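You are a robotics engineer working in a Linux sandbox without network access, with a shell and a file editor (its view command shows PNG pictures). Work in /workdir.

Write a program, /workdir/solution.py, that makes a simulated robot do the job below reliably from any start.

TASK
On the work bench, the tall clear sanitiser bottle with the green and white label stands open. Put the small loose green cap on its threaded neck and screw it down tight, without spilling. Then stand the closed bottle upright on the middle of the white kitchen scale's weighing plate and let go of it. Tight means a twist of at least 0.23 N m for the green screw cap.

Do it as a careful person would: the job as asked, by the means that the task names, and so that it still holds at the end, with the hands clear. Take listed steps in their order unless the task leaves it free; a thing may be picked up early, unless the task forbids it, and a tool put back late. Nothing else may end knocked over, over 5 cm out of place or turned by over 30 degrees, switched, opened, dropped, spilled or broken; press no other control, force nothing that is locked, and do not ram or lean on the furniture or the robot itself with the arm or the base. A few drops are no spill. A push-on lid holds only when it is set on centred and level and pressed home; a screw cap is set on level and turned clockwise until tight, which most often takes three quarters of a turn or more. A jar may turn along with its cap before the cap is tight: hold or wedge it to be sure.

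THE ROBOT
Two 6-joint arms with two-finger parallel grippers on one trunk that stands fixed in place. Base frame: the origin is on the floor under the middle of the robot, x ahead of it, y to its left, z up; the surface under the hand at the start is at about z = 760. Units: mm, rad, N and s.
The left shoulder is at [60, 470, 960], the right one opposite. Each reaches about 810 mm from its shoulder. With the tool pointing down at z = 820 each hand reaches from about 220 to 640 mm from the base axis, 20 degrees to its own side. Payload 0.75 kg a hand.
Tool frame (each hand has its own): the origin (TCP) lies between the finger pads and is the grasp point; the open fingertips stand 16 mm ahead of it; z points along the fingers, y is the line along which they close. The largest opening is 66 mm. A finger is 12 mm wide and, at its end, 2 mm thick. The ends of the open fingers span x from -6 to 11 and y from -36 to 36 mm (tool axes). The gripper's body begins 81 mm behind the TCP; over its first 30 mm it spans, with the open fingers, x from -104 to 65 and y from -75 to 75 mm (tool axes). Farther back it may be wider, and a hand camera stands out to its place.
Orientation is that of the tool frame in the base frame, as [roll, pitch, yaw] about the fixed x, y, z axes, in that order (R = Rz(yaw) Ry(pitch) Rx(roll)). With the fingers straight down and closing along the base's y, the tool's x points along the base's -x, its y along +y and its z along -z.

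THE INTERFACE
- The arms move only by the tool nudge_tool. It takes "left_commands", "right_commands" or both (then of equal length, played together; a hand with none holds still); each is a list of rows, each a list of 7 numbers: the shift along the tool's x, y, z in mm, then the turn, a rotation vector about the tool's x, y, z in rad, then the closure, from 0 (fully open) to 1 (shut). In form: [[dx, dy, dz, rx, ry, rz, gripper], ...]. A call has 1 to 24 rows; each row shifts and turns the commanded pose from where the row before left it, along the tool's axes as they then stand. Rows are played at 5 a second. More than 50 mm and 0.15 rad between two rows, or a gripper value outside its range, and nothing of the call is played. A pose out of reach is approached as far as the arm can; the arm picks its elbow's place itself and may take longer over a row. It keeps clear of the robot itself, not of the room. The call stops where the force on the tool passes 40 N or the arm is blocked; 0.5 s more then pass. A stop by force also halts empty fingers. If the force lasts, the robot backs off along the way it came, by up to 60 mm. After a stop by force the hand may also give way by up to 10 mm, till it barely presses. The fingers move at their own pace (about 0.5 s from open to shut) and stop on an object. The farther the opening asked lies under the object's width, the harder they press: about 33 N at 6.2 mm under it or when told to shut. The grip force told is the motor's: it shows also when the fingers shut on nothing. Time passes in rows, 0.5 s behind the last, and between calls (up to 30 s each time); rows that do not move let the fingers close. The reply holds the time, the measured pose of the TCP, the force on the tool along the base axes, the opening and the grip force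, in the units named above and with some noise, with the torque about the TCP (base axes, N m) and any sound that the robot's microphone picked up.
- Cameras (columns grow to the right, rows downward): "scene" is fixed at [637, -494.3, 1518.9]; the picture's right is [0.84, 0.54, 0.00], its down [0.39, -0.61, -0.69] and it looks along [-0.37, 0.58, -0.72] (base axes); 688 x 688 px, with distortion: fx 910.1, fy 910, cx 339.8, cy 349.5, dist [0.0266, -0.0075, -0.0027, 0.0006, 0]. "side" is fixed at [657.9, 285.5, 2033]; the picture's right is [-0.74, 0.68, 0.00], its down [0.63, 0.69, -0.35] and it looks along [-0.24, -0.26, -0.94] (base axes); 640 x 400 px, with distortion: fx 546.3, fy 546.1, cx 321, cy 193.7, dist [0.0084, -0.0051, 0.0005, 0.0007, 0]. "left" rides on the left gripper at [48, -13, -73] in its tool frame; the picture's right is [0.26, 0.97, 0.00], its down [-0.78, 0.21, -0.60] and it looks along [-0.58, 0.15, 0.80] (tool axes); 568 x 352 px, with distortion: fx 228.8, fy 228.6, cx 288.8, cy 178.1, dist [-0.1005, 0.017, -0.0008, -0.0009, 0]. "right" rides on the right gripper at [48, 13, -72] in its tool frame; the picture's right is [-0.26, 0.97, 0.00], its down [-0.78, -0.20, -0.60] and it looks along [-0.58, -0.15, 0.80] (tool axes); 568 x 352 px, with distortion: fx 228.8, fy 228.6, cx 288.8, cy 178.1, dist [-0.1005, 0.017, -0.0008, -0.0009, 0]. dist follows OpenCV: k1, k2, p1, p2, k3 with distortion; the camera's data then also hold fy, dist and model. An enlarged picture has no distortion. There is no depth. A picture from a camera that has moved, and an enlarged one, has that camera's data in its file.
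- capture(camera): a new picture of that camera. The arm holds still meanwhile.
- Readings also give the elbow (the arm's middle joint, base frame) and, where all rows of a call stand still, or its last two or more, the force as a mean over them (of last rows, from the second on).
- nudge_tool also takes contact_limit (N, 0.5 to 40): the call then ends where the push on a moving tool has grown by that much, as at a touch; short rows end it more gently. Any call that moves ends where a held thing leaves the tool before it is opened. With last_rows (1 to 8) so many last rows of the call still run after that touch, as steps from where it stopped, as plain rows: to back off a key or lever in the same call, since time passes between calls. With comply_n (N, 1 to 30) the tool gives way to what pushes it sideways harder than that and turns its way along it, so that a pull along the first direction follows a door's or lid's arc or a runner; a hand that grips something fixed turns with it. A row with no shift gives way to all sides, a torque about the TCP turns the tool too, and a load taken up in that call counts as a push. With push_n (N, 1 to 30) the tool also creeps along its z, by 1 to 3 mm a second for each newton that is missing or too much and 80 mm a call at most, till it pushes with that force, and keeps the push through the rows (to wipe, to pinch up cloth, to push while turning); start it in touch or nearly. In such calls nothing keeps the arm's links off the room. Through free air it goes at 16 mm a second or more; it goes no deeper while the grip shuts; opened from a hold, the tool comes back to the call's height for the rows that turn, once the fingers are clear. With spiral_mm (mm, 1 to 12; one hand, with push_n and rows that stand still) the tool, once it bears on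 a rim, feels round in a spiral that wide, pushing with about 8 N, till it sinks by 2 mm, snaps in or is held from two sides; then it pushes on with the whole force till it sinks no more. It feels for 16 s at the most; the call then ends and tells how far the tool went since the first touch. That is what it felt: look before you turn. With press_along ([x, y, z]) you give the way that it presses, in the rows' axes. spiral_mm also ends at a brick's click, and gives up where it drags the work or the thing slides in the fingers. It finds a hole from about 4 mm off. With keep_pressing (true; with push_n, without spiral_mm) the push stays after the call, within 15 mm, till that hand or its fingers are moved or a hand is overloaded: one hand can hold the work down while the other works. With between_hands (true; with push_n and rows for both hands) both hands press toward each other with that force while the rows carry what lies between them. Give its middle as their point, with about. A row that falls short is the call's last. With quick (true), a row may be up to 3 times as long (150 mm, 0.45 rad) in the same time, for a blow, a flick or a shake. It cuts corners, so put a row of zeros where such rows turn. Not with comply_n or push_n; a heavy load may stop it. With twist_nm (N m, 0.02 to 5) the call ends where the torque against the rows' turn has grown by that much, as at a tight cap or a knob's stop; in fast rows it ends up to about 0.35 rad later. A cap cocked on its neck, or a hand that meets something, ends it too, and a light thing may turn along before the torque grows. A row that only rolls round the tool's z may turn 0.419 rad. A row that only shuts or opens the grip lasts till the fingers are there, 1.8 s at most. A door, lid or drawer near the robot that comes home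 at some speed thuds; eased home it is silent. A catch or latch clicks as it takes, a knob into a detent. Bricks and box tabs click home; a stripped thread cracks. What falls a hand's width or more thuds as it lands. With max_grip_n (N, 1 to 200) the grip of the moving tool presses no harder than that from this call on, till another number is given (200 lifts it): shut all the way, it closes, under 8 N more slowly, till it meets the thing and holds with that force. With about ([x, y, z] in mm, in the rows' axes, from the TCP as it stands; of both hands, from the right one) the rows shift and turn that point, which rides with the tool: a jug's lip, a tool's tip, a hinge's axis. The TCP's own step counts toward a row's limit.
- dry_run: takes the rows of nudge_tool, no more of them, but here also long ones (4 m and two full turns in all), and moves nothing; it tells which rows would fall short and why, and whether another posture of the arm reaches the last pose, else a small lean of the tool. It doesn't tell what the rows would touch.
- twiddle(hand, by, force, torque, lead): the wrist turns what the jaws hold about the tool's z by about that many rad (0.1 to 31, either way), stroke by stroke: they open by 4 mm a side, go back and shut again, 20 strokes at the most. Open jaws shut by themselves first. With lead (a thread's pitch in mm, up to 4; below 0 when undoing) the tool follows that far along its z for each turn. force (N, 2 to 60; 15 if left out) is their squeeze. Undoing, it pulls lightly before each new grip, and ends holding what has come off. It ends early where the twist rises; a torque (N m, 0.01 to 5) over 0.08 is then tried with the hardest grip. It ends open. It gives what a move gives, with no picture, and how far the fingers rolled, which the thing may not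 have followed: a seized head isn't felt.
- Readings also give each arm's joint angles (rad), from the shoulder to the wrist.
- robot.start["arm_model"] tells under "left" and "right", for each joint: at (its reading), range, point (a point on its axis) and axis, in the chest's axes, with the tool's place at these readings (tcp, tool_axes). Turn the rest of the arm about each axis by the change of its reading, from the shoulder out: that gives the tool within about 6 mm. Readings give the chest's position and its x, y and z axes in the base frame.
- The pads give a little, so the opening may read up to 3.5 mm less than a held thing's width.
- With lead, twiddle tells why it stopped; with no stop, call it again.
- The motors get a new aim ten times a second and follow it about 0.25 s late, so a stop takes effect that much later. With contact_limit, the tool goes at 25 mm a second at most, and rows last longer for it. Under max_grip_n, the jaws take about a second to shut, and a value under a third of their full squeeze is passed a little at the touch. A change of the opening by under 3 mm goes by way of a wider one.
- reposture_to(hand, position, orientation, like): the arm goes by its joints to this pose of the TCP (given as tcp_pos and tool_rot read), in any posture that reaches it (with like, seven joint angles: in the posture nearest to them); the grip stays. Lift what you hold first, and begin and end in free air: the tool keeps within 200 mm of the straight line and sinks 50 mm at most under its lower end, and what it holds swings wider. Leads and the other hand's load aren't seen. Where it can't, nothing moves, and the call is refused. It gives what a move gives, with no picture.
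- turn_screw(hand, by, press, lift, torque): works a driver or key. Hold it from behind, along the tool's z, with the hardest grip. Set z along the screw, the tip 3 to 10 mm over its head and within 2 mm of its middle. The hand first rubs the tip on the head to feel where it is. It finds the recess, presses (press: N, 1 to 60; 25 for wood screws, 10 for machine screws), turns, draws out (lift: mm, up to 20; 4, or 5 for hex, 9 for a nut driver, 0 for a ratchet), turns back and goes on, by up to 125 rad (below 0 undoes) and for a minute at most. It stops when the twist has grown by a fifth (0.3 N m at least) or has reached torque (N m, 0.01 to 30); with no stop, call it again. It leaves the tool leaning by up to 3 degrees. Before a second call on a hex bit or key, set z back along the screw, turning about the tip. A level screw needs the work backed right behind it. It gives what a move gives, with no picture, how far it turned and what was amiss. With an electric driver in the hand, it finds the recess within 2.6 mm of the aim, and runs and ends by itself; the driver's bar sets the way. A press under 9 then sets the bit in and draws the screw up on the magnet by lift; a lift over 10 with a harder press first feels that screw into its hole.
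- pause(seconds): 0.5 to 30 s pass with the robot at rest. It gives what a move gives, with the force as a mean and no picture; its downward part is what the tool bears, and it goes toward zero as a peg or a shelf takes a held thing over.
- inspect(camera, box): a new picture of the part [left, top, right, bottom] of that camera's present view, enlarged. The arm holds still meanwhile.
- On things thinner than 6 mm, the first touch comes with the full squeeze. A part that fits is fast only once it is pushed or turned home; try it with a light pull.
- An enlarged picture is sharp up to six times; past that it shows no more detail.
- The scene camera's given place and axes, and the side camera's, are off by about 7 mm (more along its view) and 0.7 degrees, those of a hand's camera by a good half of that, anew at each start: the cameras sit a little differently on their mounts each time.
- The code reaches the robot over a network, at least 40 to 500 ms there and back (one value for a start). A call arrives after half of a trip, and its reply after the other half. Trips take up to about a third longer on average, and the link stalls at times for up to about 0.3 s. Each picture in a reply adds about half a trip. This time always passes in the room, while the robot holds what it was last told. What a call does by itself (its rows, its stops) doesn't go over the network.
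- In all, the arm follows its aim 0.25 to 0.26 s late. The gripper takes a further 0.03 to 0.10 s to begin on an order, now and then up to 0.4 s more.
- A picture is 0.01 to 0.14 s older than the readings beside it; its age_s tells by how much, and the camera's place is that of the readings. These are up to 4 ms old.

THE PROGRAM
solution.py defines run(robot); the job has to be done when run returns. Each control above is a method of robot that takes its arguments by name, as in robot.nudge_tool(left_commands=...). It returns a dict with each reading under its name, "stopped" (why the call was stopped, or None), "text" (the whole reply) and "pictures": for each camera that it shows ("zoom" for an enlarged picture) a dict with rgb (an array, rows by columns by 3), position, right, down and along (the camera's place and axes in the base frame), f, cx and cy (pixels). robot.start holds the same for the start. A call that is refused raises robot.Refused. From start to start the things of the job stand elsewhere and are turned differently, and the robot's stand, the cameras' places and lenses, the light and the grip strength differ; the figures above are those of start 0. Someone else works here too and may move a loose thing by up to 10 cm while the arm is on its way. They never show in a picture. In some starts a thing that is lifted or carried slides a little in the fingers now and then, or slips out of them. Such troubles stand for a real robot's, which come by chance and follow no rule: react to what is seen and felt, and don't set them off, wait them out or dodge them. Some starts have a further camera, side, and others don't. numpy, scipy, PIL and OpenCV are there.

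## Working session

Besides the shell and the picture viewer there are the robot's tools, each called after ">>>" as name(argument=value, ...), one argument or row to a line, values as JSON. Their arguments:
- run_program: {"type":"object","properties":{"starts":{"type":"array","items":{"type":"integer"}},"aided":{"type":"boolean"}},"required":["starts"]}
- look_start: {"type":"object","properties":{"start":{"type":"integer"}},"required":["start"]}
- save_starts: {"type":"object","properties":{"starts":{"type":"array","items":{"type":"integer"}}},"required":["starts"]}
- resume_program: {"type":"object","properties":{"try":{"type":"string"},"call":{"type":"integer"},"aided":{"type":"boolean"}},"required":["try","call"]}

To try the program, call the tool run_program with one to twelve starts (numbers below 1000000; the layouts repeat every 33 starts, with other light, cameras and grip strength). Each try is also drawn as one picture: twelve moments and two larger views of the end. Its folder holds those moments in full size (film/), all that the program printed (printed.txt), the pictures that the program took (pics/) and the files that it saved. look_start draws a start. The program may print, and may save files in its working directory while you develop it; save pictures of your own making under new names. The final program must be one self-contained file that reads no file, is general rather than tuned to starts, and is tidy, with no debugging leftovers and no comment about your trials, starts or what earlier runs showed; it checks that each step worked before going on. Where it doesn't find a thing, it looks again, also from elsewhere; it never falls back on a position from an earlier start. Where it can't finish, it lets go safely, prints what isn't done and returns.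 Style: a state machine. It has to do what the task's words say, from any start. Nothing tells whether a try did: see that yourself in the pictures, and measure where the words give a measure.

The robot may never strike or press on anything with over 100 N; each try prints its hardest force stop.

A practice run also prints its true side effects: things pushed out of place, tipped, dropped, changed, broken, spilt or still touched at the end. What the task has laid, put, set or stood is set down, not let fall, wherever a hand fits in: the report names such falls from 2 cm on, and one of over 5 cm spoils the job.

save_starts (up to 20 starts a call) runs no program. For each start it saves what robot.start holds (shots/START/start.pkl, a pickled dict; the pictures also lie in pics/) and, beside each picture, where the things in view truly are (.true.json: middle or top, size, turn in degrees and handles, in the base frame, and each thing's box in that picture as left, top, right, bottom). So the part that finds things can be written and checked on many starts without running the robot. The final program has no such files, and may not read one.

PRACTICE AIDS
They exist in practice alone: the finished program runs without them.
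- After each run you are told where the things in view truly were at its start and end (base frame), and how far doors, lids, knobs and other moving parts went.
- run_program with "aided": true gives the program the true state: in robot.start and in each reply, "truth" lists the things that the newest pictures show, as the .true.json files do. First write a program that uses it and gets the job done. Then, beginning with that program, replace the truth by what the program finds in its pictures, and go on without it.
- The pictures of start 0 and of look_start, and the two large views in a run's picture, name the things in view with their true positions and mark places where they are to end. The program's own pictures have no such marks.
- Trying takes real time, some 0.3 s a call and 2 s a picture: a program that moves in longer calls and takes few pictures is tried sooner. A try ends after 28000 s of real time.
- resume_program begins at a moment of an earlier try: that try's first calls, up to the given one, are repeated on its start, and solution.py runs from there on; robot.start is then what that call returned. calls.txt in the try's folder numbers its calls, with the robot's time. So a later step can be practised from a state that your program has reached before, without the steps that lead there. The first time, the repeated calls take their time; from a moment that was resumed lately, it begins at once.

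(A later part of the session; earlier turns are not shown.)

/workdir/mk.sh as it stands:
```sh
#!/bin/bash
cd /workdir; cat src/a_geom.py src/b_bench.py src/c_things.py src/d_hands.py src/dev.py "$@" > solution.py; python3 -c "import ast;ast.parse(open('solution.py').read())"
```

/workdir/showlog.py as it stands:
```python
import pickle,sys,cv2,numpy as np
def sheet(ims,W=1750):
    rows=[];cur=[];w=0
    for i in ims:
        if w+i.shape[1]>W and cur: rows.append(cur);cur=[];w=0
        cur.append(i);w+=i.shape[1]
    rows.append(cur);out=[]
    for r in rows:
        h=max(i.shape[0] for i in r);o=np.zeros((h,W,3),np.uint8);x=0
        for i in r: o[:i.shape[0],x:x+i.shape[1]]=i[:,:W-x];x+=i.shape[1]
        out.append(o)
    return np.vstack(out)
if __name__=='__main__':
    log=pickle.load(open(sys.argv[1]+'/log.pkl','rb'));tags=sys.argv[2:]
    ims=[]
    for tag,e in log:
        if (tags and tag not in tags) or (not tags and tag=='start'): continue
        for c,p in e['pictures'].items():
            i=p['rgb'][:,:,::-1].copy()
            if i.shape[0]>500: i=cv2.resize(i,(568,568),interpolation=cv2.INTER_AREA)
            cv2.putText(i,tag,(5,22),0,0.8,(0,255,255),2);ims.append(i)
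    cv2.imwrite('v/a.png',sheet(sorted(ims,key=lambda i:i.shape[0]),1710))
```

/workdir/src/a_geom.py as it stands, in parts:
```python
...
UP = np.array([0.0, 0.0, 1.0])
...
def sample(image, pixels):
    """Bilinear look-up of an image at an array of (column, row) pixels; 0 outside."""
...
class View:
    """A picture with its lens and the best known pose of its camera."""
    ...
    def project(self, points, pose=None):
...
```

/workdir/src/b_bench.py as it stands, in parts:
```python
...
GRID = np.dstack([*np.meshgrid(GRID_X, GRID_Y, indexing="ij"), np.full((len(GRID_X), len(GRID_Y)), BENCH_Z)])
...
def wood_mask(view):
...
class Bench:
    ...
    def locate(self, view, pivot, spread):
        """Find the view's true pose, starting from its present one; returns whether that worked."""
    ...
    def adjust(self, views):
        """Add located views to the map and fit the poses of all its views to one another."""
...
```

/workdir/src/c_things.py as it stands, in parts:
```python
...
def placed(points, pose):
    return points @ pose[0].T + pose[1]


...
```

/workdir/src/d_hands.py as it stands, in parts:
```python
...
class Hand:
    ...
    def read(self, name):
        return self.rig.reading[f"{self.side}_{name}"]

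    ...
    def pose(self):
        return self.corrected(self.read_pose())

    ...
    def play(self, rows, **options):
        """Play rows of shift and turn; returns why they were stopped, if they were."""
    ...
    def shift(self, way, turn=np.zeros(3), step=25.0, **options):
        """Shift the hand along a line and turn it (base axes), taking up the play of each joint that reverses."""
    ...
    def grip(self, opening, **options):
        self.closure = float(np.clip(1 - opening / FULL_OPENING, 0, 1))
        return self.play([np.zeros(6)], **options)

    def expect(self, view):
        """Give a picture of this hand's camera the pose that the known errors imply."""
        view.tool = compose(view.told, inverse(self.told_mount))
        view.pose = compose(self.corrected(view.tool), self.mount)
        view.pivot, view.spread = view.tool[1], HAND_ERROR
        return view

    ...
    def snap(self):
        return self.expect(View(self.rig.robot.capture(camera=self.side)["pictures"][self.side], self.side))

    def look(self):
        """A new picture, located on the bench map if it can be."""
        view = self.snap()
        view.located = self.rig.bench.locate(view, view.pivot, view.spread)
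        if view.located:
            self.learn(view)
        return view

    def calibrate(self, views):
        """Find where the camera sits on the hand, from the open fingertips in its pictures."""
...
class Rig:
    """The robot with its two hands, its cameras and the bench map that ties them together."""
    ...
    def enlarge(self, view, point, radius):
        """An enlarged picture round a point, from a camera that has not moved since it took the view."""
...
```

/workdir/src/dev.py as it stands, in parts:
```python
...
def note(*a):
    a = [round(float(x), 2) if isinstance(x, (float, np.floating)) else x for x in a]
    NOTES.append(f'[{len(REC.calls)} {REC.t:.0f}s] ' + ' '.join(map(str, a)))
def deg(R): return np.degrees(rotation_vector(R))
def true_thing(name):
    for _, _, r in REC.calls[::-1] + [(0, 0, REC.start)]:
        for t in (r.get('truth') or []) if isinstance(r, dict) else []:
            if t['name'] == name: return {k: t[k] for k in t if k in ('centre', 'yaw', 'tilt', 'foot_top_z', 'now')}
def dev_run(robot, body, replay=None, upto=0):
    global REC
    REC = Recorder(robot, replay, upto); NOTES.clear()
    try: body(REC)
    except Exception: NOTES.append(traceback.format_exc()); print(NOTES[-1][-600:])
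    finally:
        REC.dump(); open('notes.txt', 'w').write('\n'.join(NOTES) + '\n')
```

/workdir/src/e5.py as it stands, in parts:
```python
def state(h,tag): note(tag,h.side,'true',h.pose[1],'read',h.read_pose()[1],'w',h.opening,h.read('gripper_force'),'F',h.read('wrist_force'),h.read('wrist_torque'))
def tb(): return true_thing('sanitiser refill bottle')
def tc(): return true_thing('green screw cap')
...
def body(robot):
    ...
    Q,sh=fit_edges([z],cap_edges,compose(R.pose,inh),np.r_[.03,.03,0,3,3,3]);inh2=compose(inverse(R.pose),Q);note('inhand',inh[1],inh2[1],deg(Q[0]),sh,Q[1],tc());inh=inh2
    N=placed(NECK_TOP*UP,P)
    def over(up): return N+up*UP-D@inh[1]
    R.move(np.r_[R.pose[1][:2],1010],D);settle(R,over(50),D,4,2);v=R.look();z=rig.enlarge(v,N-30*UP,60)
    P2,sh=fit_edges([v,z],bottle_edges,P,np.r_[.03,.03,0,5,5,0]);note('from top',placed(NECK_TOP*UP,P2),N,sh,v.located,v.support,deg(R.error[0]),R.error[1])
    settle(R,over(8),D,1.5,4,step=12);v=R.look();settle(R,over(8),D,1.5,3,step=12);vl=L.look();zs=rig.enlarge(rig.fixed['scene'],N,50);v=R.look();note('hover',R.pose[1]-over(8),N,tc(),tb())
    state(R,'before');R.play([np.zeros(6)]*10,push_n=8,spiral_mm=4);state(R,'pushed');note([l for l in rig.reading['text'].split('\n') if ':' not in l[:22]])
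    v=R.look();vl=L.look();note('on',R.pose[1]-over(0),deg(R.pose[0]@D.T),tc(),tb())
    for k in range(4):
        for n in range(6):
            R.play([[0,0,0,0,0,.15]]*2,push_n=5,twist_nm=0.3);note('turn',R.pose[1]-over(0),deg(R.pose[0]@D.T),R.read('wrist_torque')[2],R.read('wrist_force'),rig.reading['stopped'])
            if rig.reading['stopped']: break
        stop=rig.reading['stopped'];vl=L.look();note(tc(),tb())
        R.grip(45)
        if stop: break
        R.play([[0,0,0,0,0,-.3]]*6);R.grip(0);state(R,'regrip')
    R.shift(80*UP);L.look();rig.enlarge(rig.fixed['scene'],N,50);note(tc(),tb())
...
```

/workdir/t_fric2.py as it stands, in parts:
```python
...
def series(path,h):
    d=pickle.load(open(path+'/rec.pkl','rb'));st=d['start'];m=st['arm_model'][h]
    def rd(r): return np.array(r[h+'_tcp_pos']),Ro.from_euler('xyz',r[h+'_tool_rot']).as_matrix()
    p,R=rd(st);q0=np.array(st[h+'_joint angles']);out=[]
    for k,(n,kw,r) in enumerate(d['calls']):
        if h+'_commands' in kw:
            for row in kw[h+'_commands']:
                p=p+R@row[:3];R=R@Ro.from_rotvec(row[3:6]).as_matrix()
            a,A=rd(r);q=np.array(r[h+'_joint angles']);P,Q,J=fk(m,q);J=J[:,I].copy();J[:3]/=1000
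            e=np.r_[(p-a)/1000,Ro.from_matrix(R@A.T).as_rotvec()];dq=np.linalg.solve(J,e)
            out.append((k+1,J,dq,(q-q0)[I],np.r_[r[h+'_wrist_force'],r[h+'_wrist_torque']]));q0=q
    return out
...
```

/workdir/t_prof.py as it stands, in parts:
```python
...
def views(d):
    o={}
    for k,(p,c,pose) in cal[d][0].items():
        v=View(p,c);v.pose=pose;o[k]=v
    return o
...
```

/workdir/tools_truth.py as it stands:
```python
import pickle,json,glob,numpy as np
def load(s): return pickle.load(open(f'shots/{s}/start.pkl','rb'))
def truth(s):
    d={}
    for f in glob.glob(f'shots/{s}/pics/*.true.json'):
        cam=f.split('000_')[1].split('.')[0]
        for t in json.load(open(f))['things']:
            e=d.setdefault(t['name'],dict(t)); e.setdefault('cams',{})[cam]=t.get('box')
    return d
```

```bash
cd /workdir; sed "s/'foot_top_z'/z/g; s/'centre': //g; s/\.0\b//g" runs/008_start0/notes.txt | cut -c1-280
```

```text
[0 0s] cal True [-4.6 -5.9  0.5] [-1.1 -0.6 -0.4]
[0 0s] cal True [-4.9  3.9  1.7] [ 1.2 -0.4  0.2]
[0 0s] found [385.  -58.1 760. ] 0.69 [ 430.8 -189.6  760. ] 0.94 [470.8 117.4 778. ] 0.69 1.68 {[385, -59, 848], 'yaw': -43, 'tilt': 0, z: [760, 936]} {[430, -190, 768], 'yaw': 180, 'tilt': 0, z: [760, 776]}
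[5 11s] adj True True [ 1.3 -0.8 -0.6] [-1.4  4.6  3.9] [ 2.5 -0.3 -2.2] [-4.7 -0.5 -5. ]
[6 14s]    settle left [ 4.  -1.3  2.   0.4]
[8 14s] B130 [386.6 -58.4 760. ] 0.61 True 281 [ 2.2  0.1 -4.6] [-14.8  -5.5  -6. ]
[9 17s]    settle left [-2.5 -0.4  1.3  0.2]
[10 17s] B40 [386.7 -58.6 760. ] 0.42 True 228 [ 2.  -0.3 -4.4] [-15.1  -6.6  -5.6]
[11 19s]    settle left [ 1.   0.4 -0.7  0.3]
[12 19s] at neck [ 1.1 -0.  -0.8] [-0.1 -0.2  0.4] True 209 [ 2.  -0.5 -4.2] [-15.   -7.   -5.7]
[13 21s] gripped left true [388.5 -56.5 928.9] read [403.5 -49.5 934.6] w 22.4 33.5 F [-7, 7.8, 4.7] [-0.25, 0.21, -0.05]
[16 24s]    settle left [ -1.1  -0.5 -11.7   1.3] [-0.5  0.7 -7.7  0.9] [1.  0.7 0.8 0.5]
[18 24s] lift pred [390.1 -55.8 772.7] [ 0.7 -0.9 -0. ] fit [391.9 -61.9 773.5] [-1.5 -1.3 -0. ] 0.45 True {[388, -60, 861], 'yaw': -44, 'tilt': 2, z: [772, 950]}
[18 24s]    left true [389.1 -55.8 941.7] read [404.5 -48.8 947.4] w 22.2 32.5 F [4, -4.9, -11.7] [0.18, -0.05, 0.04]
[19 27s]    settle left [ 0.7 -0.1  2.2  0.4]
[21 27s] over pred [306.7 -53.9 775.2] [-0.1 -0.7 -1.1] fit [308.5 -59.8 775.8] [-2.2 -1.1 -1.1] 0.51 True {[305, -57, 863], 'yaw': -45, 'tilt': 2, z: [774, 953]}
[21 27s]    left true [306.5 -51.5 944.2] read [323.7 -45.9 948.8] w 22.2 32.8 F [10.4, -14.3, -11.9] [0.45, 0.04, 0.11]
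[22 29s] down [-0.1 -0.2  6.3] [-0.7 -0.2 -0.2] [-6.2, 11, 3]
[23 30s] down [-0.8 -1.9  0.5] [-0.6 -0.2  0.2] [-6.9, 10.7, 6]
[24 31s] down [-1.  -2.1  0.5] [-0.6 -0.2  0.1] [-1.3, -0.3, 5.3]
[25 32s] down [-0.2 -0.9  0.7] [-0.6  0.1 -0.2] [-1.4, -3.5, 6.8]
[26 33s] down [ 0.3 -0.6  0.7] [-0.6  0.2 -0.2] [3.3, -6.1, 6.3]
[28 33s] stands pred [306.1 -56.3 760.9] [-0.1 -0.1 -0.9] fit [308.  -61.  761.4] [-1.9 -0.5 -0.9] 0.49 True {[306, -59, 849], 'yaw': -45, 'tilt': 2, z: [759, 938]}
[28 33s]    left true [307.7 -53.8 929.8] read [325.1 -47.9 934.3] w 22.2 32.9 F [3.3, -6.1, 6.3] [-0.42, -0.01, -0.27]
[29 36s] open left true [306.9 -50.9 920.6] read [324.3 -45.  925.1] w 65.8 0 F [-2, 0.3, 5.4] [-0.42, -0.02, -0.07]
[31 36s] B [307.3 -60.5 760. ] 0.52 {[306, -62, 848], 'yaw': -45, 'tilt': 0, z: [760, 936]}
[33 38s]    settle left [1.1 0.5 1.6 0.1] [ 1.  -0.3  1.2  0.1]
[37 42s]    settle left [ 1.3 -3.4  1.5  0.8] [ 1.2 -1.  -1.8  0.2] [ 0.7  0.1 -2.5  0.3]
[38 44s] hold left true [306.5 -56.1 897.1] read [324.9 -50.  901.5] w 64 32.9 F [8.2, -10.2, -6.1] [-0.4, -0.1, -0.06]
[40 44s] held [307.3 -60.3 760. ] [-0.5 -1.2  0. ] 0.5 {[304, -61, 848], 'yaw': -44, 'tilt': 1, z: [760, 937]}
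[41 47s]    settle right [ 4.3 -1.5  1.4  0.6]
[43 50s]    settle right [ 2.5  3.1 -2.5  0.2] [-2.4  0.8 -4.3  0.4]
[45 50s] C90 [ 432.6 -190.1  760. ] 0.97 True 171 [ 1.2 -0.8 -1.2] [0.1 4.1 2.1] {[430, -190, 768], 'yaw': 180, 'tilt': 0, z: [760, 776]}
[47 53s]    settle right [ 1.4 -0.6  3.8  0.5] [ 0.5 -1.3 -0.4  0.1]
[48 53s] C22 [ 431.9 -190.2  761.5] 1 True 104 [ 1.1 -0.8 -1.4] [0.3 3.5 1.6]
[49 54s]    settle right [ 1.1 -0.8  0.1  0.2]
[50 54s] C0 [ 432.  -190.4  760.9] 0.99 True 75 [ 1.1 -0.9 -1.4] [0.3 3.3 1.3] [ 1.2 -0.9 -0.2]
[51 57s] cap gripped right true [ 437.5 -193.9  777.3] read [ 437.2 -197.2  776. ] w 29 32.9 F [-7.4, -8.9, 7] [0.22, -0.28, -0.06]
[54 58s] inhand [ 4.9  0.  17.2] [ 5.1 -0.1 16.1] [-0.4  0.7  0.1] 0.9 [ 431.4 -191.5  814.3] {[429, -191, 822], 'yaw': -180, 'tilt': 1, z: [813, 830]}
[57 64s]    settle right [ 0.3 -1.7  4.3  1. ] [-0.1  1.1  1.   0.1]
[59 64s] from top [302.9 -58.3 936.2] [303.8 -58.9 936.3] 0.26 True 292 [ 1.5  0.3 -0.6] [-3.7  7.7  3.3]
[62 69s]    settle right [2.3 2.9 0.1 0.3] [ 2.7  0.7 -4.1  0.4] [-0.8 -0.3 -0.5  0.1]
[63 69s]    settle right
[66 69s] hover [-0.6 -0.2 -0.8] [303.8 -58.9 936.3] {[301, -61, 949], 'yaw': 180, 'tilt': 1, z: [941, 957]} {[303, -60, 849], 'yaw': -44, 'tilt': 1, z: [760, 938]}
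[66 69s] before right true [308.3 -59.  959.5] read [311.7 -66.7 956.6] w 29 32.9 F [12.8, 19.5, 0.4] [0.2, -0.21, -0.02]
[67 78s]    STOP nudge_tool stopped in row 10 (right hand): it sank and bears again, or is held from two sides; the commanded pose is now the measured one
[67 78s] pushed right true [308.3 -57.9 944.7] read [311.7 -65.6 941.8] w 29.1 33.3 F [-2.5, -5.2, -2.1] [0.27, -0.14, -0.02]
[67 78s] ["right joints allow a turn about the tool's z of: [1.92, -4.014]", 'the right tool went since the first touch: [1.1, 1.3, -10.1]', 'stopped in row 10 (right hand): it sank and bears again, or is held from two sides; the commanded pose is now the measured one']
[69 78s] on [-0.7  0.6 -7.7] [ 1.5 -0.1 -0.1] {[302, -60, 934], 'yaw': -180, 'tilt': 1, z: [926, 942]} {[301, -59, 848], 'yaw': -43, 'tilt': 1, z: [760, 937]}
[70 80s] turn [ 0.2 -0.5 -8.1] [  1.6  -0.1 -16.8] 0.06 [7.7, 9.8, 13.8] None
[71 81s] turn [ 0.6 -1.4 -8.2] [  1.5   0.1 -33.6] 0.14 [0.2, -1.6, 6.3] None
[72 82s] turn [ 0.3 -1.8 -8.5] [  1.4   0.4 -51. ] 0.13 [0.1, -0.9, 10.9] None
[73 83s] turn [-0.3 -1.6 -8.6] [  1.7   0.7 -68.2] 0.12 [-3.1, -5.4, 8] None
[74 84s] turn [-0.1 -0.9 -9. ] [  2.    1.1 -85.6] 0.04 [2.2, 2.1, 17.3] None
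[75 85s] turn [-0.3 -0.1 -9.1] [   2.     1.5 -102.4] 0.07 [-4.3, -9.6, 3.8] None
[76 85s] {[309, -55, 933], 'yaw': 76, 'tilt': 3, z: [924, 942]} {[306, -57, 849], 'yaw': -40, 'tilt': 3, z: [759, 939]}
[79 91s] regrip right true [307.4 -56.6 941.2] read [310.9 -64.  938.4] w 28.5 32.9 F [0.1, -0.4, 4.1] [0.13, 0.04, -0.01]
[80 92s] turn [ -0.4   1.9 -11.3] [  2.3  -0.4 -16.4] 0.04 [4.3, 8.1, 18.2] None
[81 93s] turn [ -0.4   1.1 -11.7] [  2.4  -0.2 -33.7] 0.08 [1, 0, 7.6] None
[82 94s] turn [ -0.5   0.8 -11.9] [  2.3   0.2 -50.9] 0.12 [1.3, 2.4, 13.9] None
[83 95s] turn [ -0.6   0.7 -12. ] [  2.4   0.6 -68.2] 0.13 [-1.3, -4.1, 7.9] None
[84 96s] turn [ -0.7   0.9 -12.3] [  2.2   1.  -85.2] 0.11 [2.2, 3.4, 14.8] None
[85 97s] turn [ -1.1   1.2 -12.4] [   2.2    1.5 -102.5] 0.05 [-2.8, -2.1, 8.2] None
[86 97s] {[308, -56, 932], 'yaw': -28, 'tilt': 2, z: [923, 941]} {[305, -56, 849], 'yaw': -40, 'tilt': 2, z: [759, 938]}
[89 103s] regrip right true [307.9 -56.6 937.6] read [311.4 -64.  934.8] w 29.1 33.1 F [-2.8, -3.8, 3.6] [0.08, -0.01, -0.02]
[90 104s] turn [ -0.2   1.7 -14.9] [  2.3  -0.6 -15.4] 0.28 [4.6, 7.2, 18.3] None
[91 105s] turn [  1.2   0.1 -15.4] [  2.1  -0.4 -33.4] 0.14 [3.8, 4, 11.6] None
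[92 106s] turn [  0.8  -1.1 -15.5] [  1.9  -0.  -49.9] 0.32 [-3.2, -8.9, 8.2] None
[93 108s] turn [  1.   -3.3 -15. ] [  1.7   0.2 -68.1] 0.18 [0.5, -4.8, 13.6] None
[94 109s] turn [ -0.3  -3.3 -15. ] [  1.6   0.6 -85. ] 0.22 [-6.9, -13.2, 8.2] None
[95 110s] turn [ -0.9  -1.7 -14.9] [   1.7    1.4 -102.5] 0.09 [-1.6, -5.1, 17.7] None
[96 110s] {[310, -51, 931], 'yaw': -147, 'tilt': 2, z: [922, 939]} {[307, -53, 849], 'yaw': -44, 'tilt': 2, z: [759, 939]}
[99 116s] regrip right true [308.3 -55.2 934.2] read [311.8 -62.6 931.4] w 32.2 32.5 F [1, 5.1, 9.1] [-0.15, -0.1, -0.03]
[100 117s]    STOP nudge_tool stopped in row 2 (right hand): the torque grew by the amount asked; the commanded pose is now the measured one
[100 117s] turn [  1.6   1.6 -17.1] [  2.6  -0.9 -13.2] -0.58 [-3.3, -5.1, 1.4] stopped in row 2 (right hand): the torque grew by the amount asked; the commanded pose is now the measured one
[101 117s] {[302, -56, 930], 'yaw': -167, 'tilt': 1, z: [922, 938]} {[302, -55, 848], 'yaw': -45, 'tilt': 0, z: [760, 936]}
[105 120s] {[302, -56, 930], 'yaw': -167, 'tilt': 0, z: [922, 938]} {[302, -55, 848], 'yaw': -45, 'tilt': 0, z: [760, 936]}
```

```bash
cd /workdir && cat > showrec.py <<'E'
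import pickle,sys,cv2,numpy as np
from showlog import sheet
d=pickle.load(open(sys.argv[1]+'/rec.pkl','rb'));want=[int(a) for a in sys.argv[2:]]
if not want:
    print([(k+1,n[:3],kw.get('camera')) for k,(n,kw,r) in enumerate(d['calls']) if n in('capture','inspect')]);sys.exit()
ims=[]
for k in want:
    ps=d['start']['pictures'] if k==0 else d['calls'][k-1][2]['pictures']
    for c,p in ps.items():
        i=p['rgb'][:,:,::-1].copy()
        if i.shape[0]>500: i=cv2.resize(i,(568,568),interpolation=cv2.INTER_AREA)
        cv2.putText(i,f'{k} {c}',(5,22),0,0.7,(0,255,255),2);ims.append(i)
cv2.imwrite('v/a.png',sheet(sorted(ims,key=lambda i:i.shape[0]),1710))
E
python3 showrec.py runs/008_start0; python3 showrec.py runs/008_start0 39 50 54 58 64 66 69 101 104 65 105 40
```

```text
[(2, 'cap', 'right'), (5, 'cap', 'left'), (7, 'cap', 'left'), (8, 'ins', 'left'), (10, 'cap', 'left'), (12, 'cap', 'left'), (17, 'cap', 'left'), (18, 'ins', 'scene'), (20, 'cap', 'left'), (21, 'ins', 'scene'), (27, 'cap', 'left'), (28, 'ins', 'scene'), (30, 'cap', 'left'), (31, 'ins', 'scene'), (34, 'cap', 'left'), (39, 'cap', 'left'), (40, 'ins', 'scene'), (44, 'cap', 'right'), (45, 'ins', 'right'), (48, 'cap', 'right'), (50, 'cap', 'right'), (53, 'cap', 'right'), (54, 'ins', 'right'), (58, 'cap', 'right'), (59, 'ins', 'right'), (63, 'cap', 'right'), (64, 'cap', 'left'), (65, 'ins', 'scene'), (66, 'cap', 'right'), (68, 'cap', 'right'), (69, 'cap', 'left'), (76, 'cap', 'left'), (86, 'cap', 'left'), (96, 'cap', 'left'), (101, 'cap', 'left'), (104, 'cap', 'left'), (105, 'ins', 'scene')]
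```

View /workdir/v/a.png

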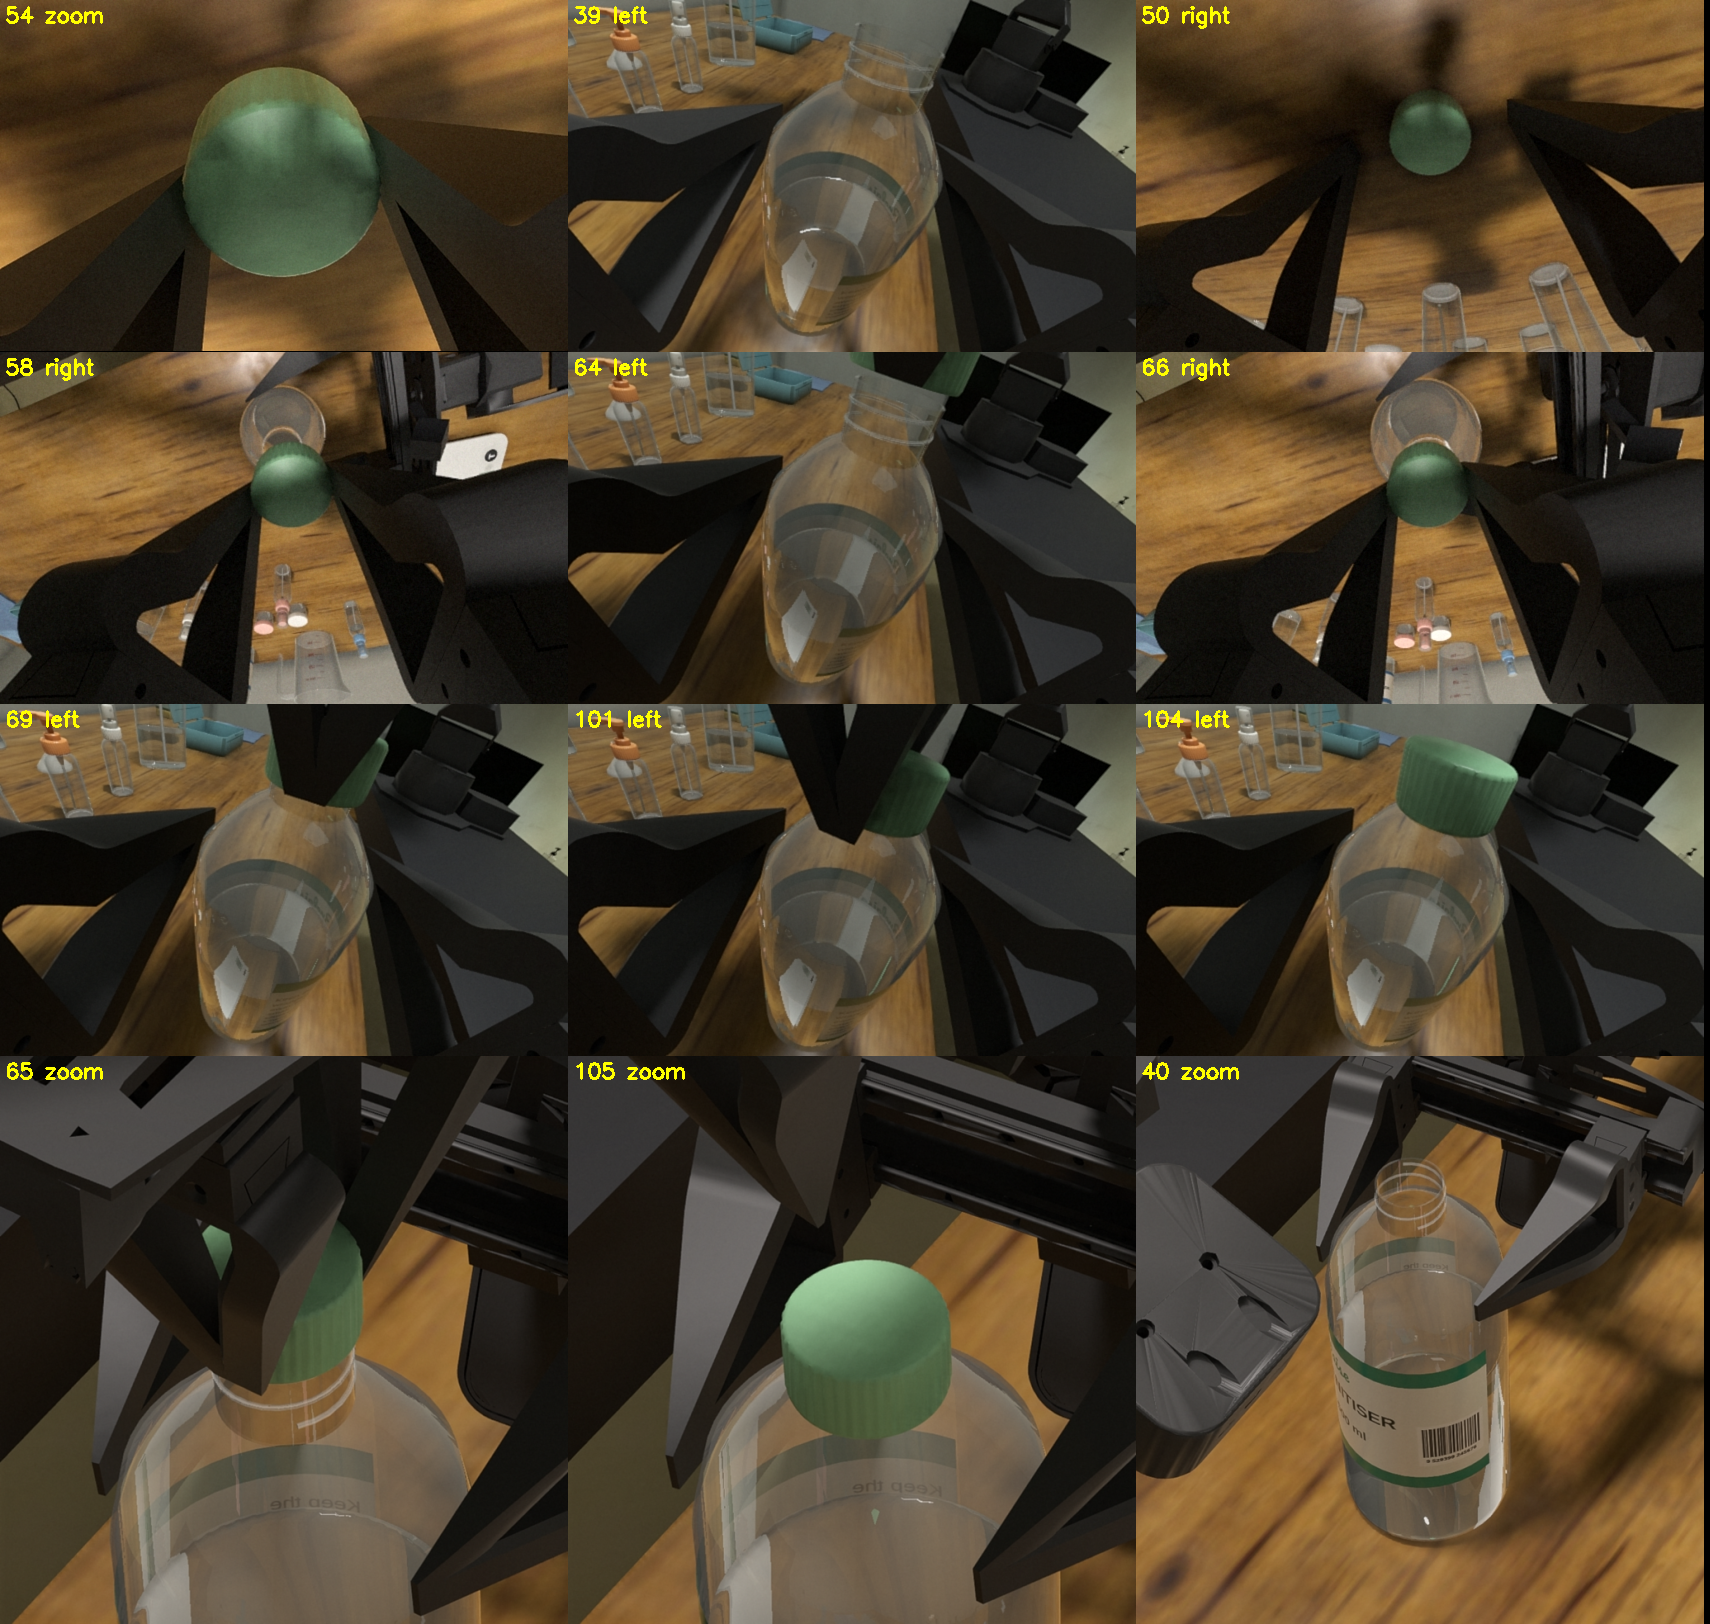

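```bash
cd /workdir && sed -n '64,72p' runs/008_start0/calls.txt | cut -c1-200; python3 - <<'E'
s=open('src/e5.py').read()
a=s.index("    for k in range(4):\n        for n in range(6)")
s=s[:a]+'''    ecc=inh[1]*[1,1,0];pivot=lambda: placed(ecc,R.pose)-N
    def tz(): return R.read('wrist_torque')[2]
    def roll(a,n,**kw): return R.play([[0,0,0,0,0,a/n]]*n,about=[float(ecc[0]),0,0],**kw)
    for k in range(3):
        for n in range(3):
            roll(0.56,2);note('turn',pivot(),deg(R.pose[0]@D.T),tz(),R.read('wrist_force'))
        L.snap();note(tc(),tb())
        R.grip(44);note('opened',pivot())
        roll(-1.68,5);note('back',pivot());R.grip(0);state(R,'regrip')
    for n in range(45):
        roll(0.035,1);t=tz()
        if n%2 or t>0.2: L.snap()
        note('fine',pivot(),deg(R.pose[0]@D.T)[2],t,tc()['yaw'],tb()['yaw'],tc()['foot_top_z'],[l for l in rig.reading['text'].split('\\n') if 'sound' in l or 'heard' in l])
        if t>0.9: break
    R.grip(44);R.shift(80*UP);L.look();rig.enlarge(rig.fixed['scene'],N,50);note(tc(),tb())
def run(robot): dev_run(robot,body,'/workdir/runs/008_start0/rec.pkl',69)
'''
open('src/e6.py','w').write(s)
E
./mk.sh src/e6.py
```

```text
64 69.5 s capture
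65 70.1 s inspect
66 70.4 s capture
67 77.6 s nudge_tool
68 77.8 s capture
69 78.4 s capture
70 79.8 s nudge_tool
71 80.9 s nudge_tool
72 82.0 s nudge_tool
```

>>> resume_program(
  try="008_start0",
  call=69,
  aided=true,
)

```text
start 0: the program ran to its end; ended at 168 s after 105 calls; force stops 0; side effects: refill gel is still touched; picture: runs/009_start0/film.png
truly, at the start (base frame, mm): sanitiser refill bottle middle [385.0, -59.0, 848.0], turned -43.0 degrees; kitchen scale pan top [470.0, 112.0, 778.0], turned 180.0 degrees; kitchen scale middle [470.0, 130.0, 769.0], turned 180.0 degrees; kitchen scale tare button middle [415.0, 216.0, 779.0], slid to -0.0 (shut 0.0, open 2.0); pink spray button middle [570.0, -130.0, 871.0], slid to -0.0 (shut 0.0, open 5.0); clear spray cover middle [570.0, -130.0, 867.0], turned -170.0 degrees; pink spray top middle [570.0, -130.0, 813.0], turned -170.0 degrees; small pink-topped spray bottle middle [570.0, -130.0, 805.0], turned -170.0 degrees; green screw cap middle [430.0, -190.0, 768.0], turned 180.0 degrees; small orange pump middle [575.0, -215.0, 871.0], slid to -0.0 (shut 0.0, open 6.0); white spray button middle [570.0, -300.0, 871.0], slid to -0.0 (shut 0.0, open 5.0); clear spray cover middle [570.0, -300.0, 867.0], turned 165.0 degrees; orange pump top middle [570.0, -215.0, 812.0], turned 4.0 degrees; large white pump head middle [581.0, -440.0, 992.0], slid to -0.0 (shut 0.0, open 14.0); blue spray button middle [720.0, -10.0, 871.0], slid to -0.0 (shut 0.0, open 5.0); clear spray cover middle [720.0, -10.0, 867.0], turned 180.0 degrees
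truly, at the end (base frame, mm): sanitiser refill bottle middle [302.0, -57.0, 848.0], turned -48.0 degrees; kitchen scale pan top [470.0, 112.0, 778.0], turned 180.0 degrees; green screw cap middle [301.0, -56.0, 930.0], turned 175.0 degrees; pink spray button middle [570.0, -130.0, 871.0], slid to -0.0 (shut 0.0, open 5.0); clear spray cover middle [570.0, -130.0, 867.0], turned -170.0 degrees; kitchen scale middle [470.0, 130.0, 769.0], turned 180.0 degrees; pink spray top middle [570.0, -130.0, 813.0], turned -170.0 degrees; small pink-topped spray bottle middle [570.0, -130.0, 805.0], turned -170.0 degrees; orange pump top middle [570.0, -215.0, 812.0], turned 4.0 degrees; small orange pump middle [575.0, -215.0, 871.0], slid to -0.0 (shut 0.0, open 6.0); kitchen scale tare button middle [415.0, 216.0, 779.0], slid to -0.0 (shut 0.0, open 2.0); small orange-topped lotion bottle middle [570.0, -215.0, 805.0], turned 4.0 degrees; white spray button middle [570.0, -300.0, 871.0], slid to -0.0 (shut 0.0, open 5.0); clear spray cover middle [570.0, -300.0, 867.0], turned 165.0 degrees; white spray top middle [570.0, -300.0, 813.0], turned 165.0 degrees; small white-topped spray bottle middle [570.0, -300.0, 805.0], turned 165.0 degrees
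truly, parts that move: kitchen scale tare button slides from 0 (shut) to 2 (open) mm: -0 at the start, -0 to -0 on the way, -0 at the end; pink spray button slides from 0 (shut) to 5 (open) mm: -0 at the start, -0 to -0 on the way, -0 at the end; small orange pump slides from 0 (shut) to 6 (open) mm: -0 at the start, -0 to -0 on the way, -0 at the end; white spray button slides from 0 (shut) to 5 (open) mm: -0 at the start, -0 to -0 on the way, -0 at the end; large white pump head slides from 0 (shut) to 14 (open) mm: -0 at the start, -0 to -0 on the way, -0 at the end; blue spray button slides from 0 (shut) to 5 (open) mm: -0 at the start, -0 to -0 on the way, -0 at the end
```

```bash
cd /workdir && cat > nt.sh <<'E'
#!/bin/bash
sed "s/'foot_top_z'/z/g; s/'centre': //g; s/\.0\b//g; s/  */ /g; s/'//g; s/stopped in row//; s/the commanded pose is now the measured one//" $1/notes.txt | cut -c1-${2:-220}
E
chmod +x nt.sh; ls runs | tail -2; ./nt.sh runs/009* | sed -n '/\] on /,$p'
```

```text
008_start0
009_start0
[69 78s] on [-0.7 0.6 -7.7] [ 1.5 -0.1 -0.1] {[302, -60, 934], yaw: -180, tilt: 1, z: [926, 942]} {[301, -59, 848], yaw: -43, tilt: 1, z: [760, 937]}
[70 89s] turn [-0.4 0.7 7.5] [ 1.4 -0. -31.5] 0.04 [9.5, 16.2, 9.5]
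[71 90s] turn [-0.1 0.9 7. ] [ 1.2 0.5 -63.4] 0.03 [7.3, 11.1, 5.5]
[72 92s] turn [1. 1.2 6.9] [ 1. 0.8 -95.6] 0.06 [8.5, 14.4, 6.2]
[73 92s] {[304, -59, 933], yaw: 82, tilt: 1, z: [925, 941]} {[303, -59, 848], yaw: -43, tilt: 1, z: [760, 937]}
[74 94s] opened [0.8 1. 7.1]
[75 95s] back [-2. -0.3 11.8]
[76 97s] regrip right true [306.6 -58.2 948.9] read [310.1 -65.6 946.1] w 28.8 33.2 F [-11.1, -15.7, 1.1] [0.35, -0.07, -0.02]
[77 98s] turn [-0.8 2.1 11.9] [ 2. 0.1 -31.2] 0.08 [7.5, 12.4, 10.1]
[78 99s] turn [-0.3 2.4 11.4] [ 2. 0.9 -63.4] 0.05 [9, 14.2, 9.9]
[79 100s] turn [ 0.9 2.7 10.8] [ 1.9 1.3 -95.6] 0.05 [3.9, 8.8, 3.5]
[80 100s] {[304, -59, 932], yaw: -16, tilt: 1, z: [923, 940]} {[303, -58, 848], yaw: -43, tilt: 1, z: [760, 937]}
[81 102s] opened [ 0.6 2.5 10.9]
[82 104s] back [-1.5 0.4 11.9]
[83 105s] regrip right true [307.2 -58.2 948.4] read [310.7 -65.6 945.6] w 28.5 33 F [-2.9, -2.1, 3.5] [-0.39, 0.06, 0.01]
[84 107s] turn [-0.4 1.4 11.4] [ 1.9 -0.1 -31.3] 0.05 [8.8, 15.1, 9.7]
[85 108s] turn [-0.2 2. 11.1] [ 1.9 0.7 -63.5] 0.04 [9.4, 15.7, 10.5]
[86 109s] turn [ 0.9 2.3 10.9] [ 1.9 1.2 -95.4] 0.04 [7.8, 13.7, 8.8]
[87 109s] {[304, -59, 931], yaw: -112, tilt: 1, z: [922, 939]} {[303, -58, 848], yaw: -43, tilt: 1, z: [760, 937]}
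[88 111s] opened [ 0.3 2.3 11. ]
[89 112s] back [-1.6 0.3 11.8]
[90 114s] regrip right true [307.1 -58. 948.2] read [310.6 -65.4 945.4] w 29 32.6 F [-9.7, -15.1, 0.4] [0.24, -0.37, 0.07]
[91 114s] fine [-1.7 0.8 11.9] -1.76 0.09 -114 -43 [922, 939] []
[93 115s] fine [-1.6 0.9 11.8] -3.37 0.04 -116 -43 [922, 939] []
[94 116s] fine [-1.5 1. 11.8] -5.55 0.05 -118 -43 [922, 939] []
[96 117s] fine [-1.3 1.1 11.8] -7.55 0.09 -121 -43 [922, 939] []
[97 119s] fine [-1.2 1.1 11.7] -9.27 0.07 -123 -43 [922, 939] []
[99 120s] fine [-1.1 1.2 11.7] -11.56 0.03 -126 -43 [922, 939] []
[100 121s] fine [-1.1 1.2 11.7] -13.74 0.06 -128 -43 [922, 939] []
[102 122s] fine [-1. 1.2 11.7] -15.57 0.04 -131 -43 [922, 939] []
[103 123s] fine [-1.2 1. 11.7] -17.58 0.04 -133 -43 [922, 939] []
[105 124s] fine [-1.1 1. 11.6] -19.47 0.06 -135 -43 [922, 939] []
[106 125s] fine [-1.1 1. 11.6] -21.65 0.09 -138 -43 [922, 939] []
[108 126s] fine [-1. 1. 11.6] -23.59 0.07 -140 -43 [922, 939] []
[109 127s] fine [-0.8 1.3 11.4] -25.66 0.05 -143 -43 [922, 939] []
[111 128s] fine [-0.7 1.2 11.4] -27.78 0.05 -146 -43 [922, 939] []
[112 129s] fine [-0.7 1.2 11.3] -29.49 0.13 -148 -43 [922, 939] []
[114 130s] fine [-0.7 1.3 11.2] -31.67 0.05 -150 -43 [922, 939] []
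[115 131s] fine [-0.6 1.1 11.2] -33.56 0.07 -152 -43 [922, 939] []
[117 132s] fine [-0.6 1.1 11.2] -35.68 0.14 -154 -43 [922, 939] []
[118 133s] fine [-0.5 1.2 11.2] -37.8 0.13 -156 -43 [922, 939] []
[120 134s] fine [-0.5 1.3 11.1] -39.58 0.18 -158 -43 [922, 938] []
[122 135s] fine [-0.4 1.3 11.1] -41.07 0.23 -160 -43 [922, 938] []
[124 136s] fine [-0.4 1.4 11. ] -42.96 0.26 -162 -43 [922, 938] []
[126 138s] fine [-0.4 1.5 10.9] -44.96 0.32 -164 -43 [922, 938] []
[128 139s] fine [-0.4 1.6 10.9] -46.85 0.31 -165 -43 [922, 938] []
[130 140s] fine [-0.3 1.8 11.2] -48.97 0.36 -167 -43 [922, 938] []
[132 141s] fine [-0.4 1.8 11.1] -50.75 0.39 -168 -43 [922, 938] []
[134 142s] fine [-0.4 1.9 11.1] -52.7 0.44 -170 -43 [922, 938] []
[136 144s] fine [-0.4 1.9 11.2] -54.36 0.39 -171 -43 [922, 938] []
[138 145s] fine [-0.4 1.9 11. ] -56.36 0.43 -173 -43 [922, 938] []
[140 146s] fine [-0.5 1.9 10.9] -58.25 0.47 -174 -43 [922, 938] []
[142 147s] fine [-0.6 1.9 10.7] -60.55 0.4 -174 -44 [922, 938] []
[144 149s] fine [-0.8 1.9 10.4] -62.78 0.38 -174 -44 [922, 938] []
[146 150s] fine [-0.8 1.9 10.3] -64.79 0.39 -174 -44 [922, 938] []
[148 151s] fine [-0.7 1.8 10.3] -66.56 0.42 -174 -44 [922, 938] []
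[150 152s] fine [-0.8 1.7 10.3] -68.57 0.48 -175 -44 [922, 938] []
[152 153s] fine [-0.8 1.7 10.5] -70.46 0.45 -176 -44 [922, 938] []
[154 154s] fine [-0.8 1.6 10.5] -72.18 0.48 -177 -45 [922, 938] []
[156 156s] fine [-0.8 1.7 10.5] -74.47 0.42 -179 -45 [922, 938] []
[158 157s] fine [-0.7 1.7 10.4] -76.07 0.5 180 -45 [922, 938] []
[160 158s] fine [-0.6 1.8 10.3] -78.25 0.46 178 -45 [922, 938] []
[162 159s] fine [-0.9 2.1 10.2] -80.14 0.63 177 -45 [922, 938] []
[164 160s] fine [-1.9 2.7 10.3] -82.15 0.56 175 -47 [922, 938] []
[166 162s] fine [-2. 2.7 10.3] -83.58 0.63 175 -48 [922, 938] []
[168 163s] fine [-2. 2.5 10.2] -85.13 0.79 174 -48 [922, 938] []
[170 164s] fine [-1.6 2.2 10.2] -87.59 0.72 174 -48 [922, 938] []
[174 167s] {[301, -56, 930], yaw: 175, tilt: 1, z: [922, 938]} {[302, -57, 848], yaw: -48, tilt: 1, z: [760, 937]}
```

```bash
cd /workdir && cat > t_carve.py <<'E'
exec(open('src/a_geom.py').read()+open('src/b_bench.py').read()+open('src/c_things.py').read()+open('src/d_hands.py').read())
from tools_truth import *
from showlog import sheet
class Rb: pass
ims=[]
for s in (0,3,8,11,17,22):
    r=Rb();r.start=load(s);rig=Rig(r);vs=[]
    for h in (rig.right,rig.left):
        v=h.expect(View(r.start['pictures'][h.side],h.side));h.calibrate([v])
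        if rig.bench.locate(h.expect(v),v.pivot,v.spread): vs.append(v)
    rig.bench.adjust(vs)
    o=[]
    for v in rig.bench.views[:2]:
        G=GRID[::2,::2][:,:300];im=sample(v.rgb,v.project(G))[:,:,::-1].copy();m=sample(wood_mask(v),v.project(G))
        im[m<.5]=im[m<.5]//2+np.array([120,0,0],np.uint8);o.append(im)
    def free(z):
        G=GRID[::2,::2][:,:300]+z*UP
        return np.array([sample(wood_mask(v),v.project(G))>.5 for v in rig.bench.views])
    f=np.dstack([free(0).any(0),free(95).any(0),free(110).any(0)]).astype(np.uint8)*255
    ims.append(np.hstack(o+[f]))
cv2.imwrite('v/a.png',sheet(ims,1800))
E
export OMP_NUM_THREADS=1; python3 t_carve.py
```

```text
(no output)
```

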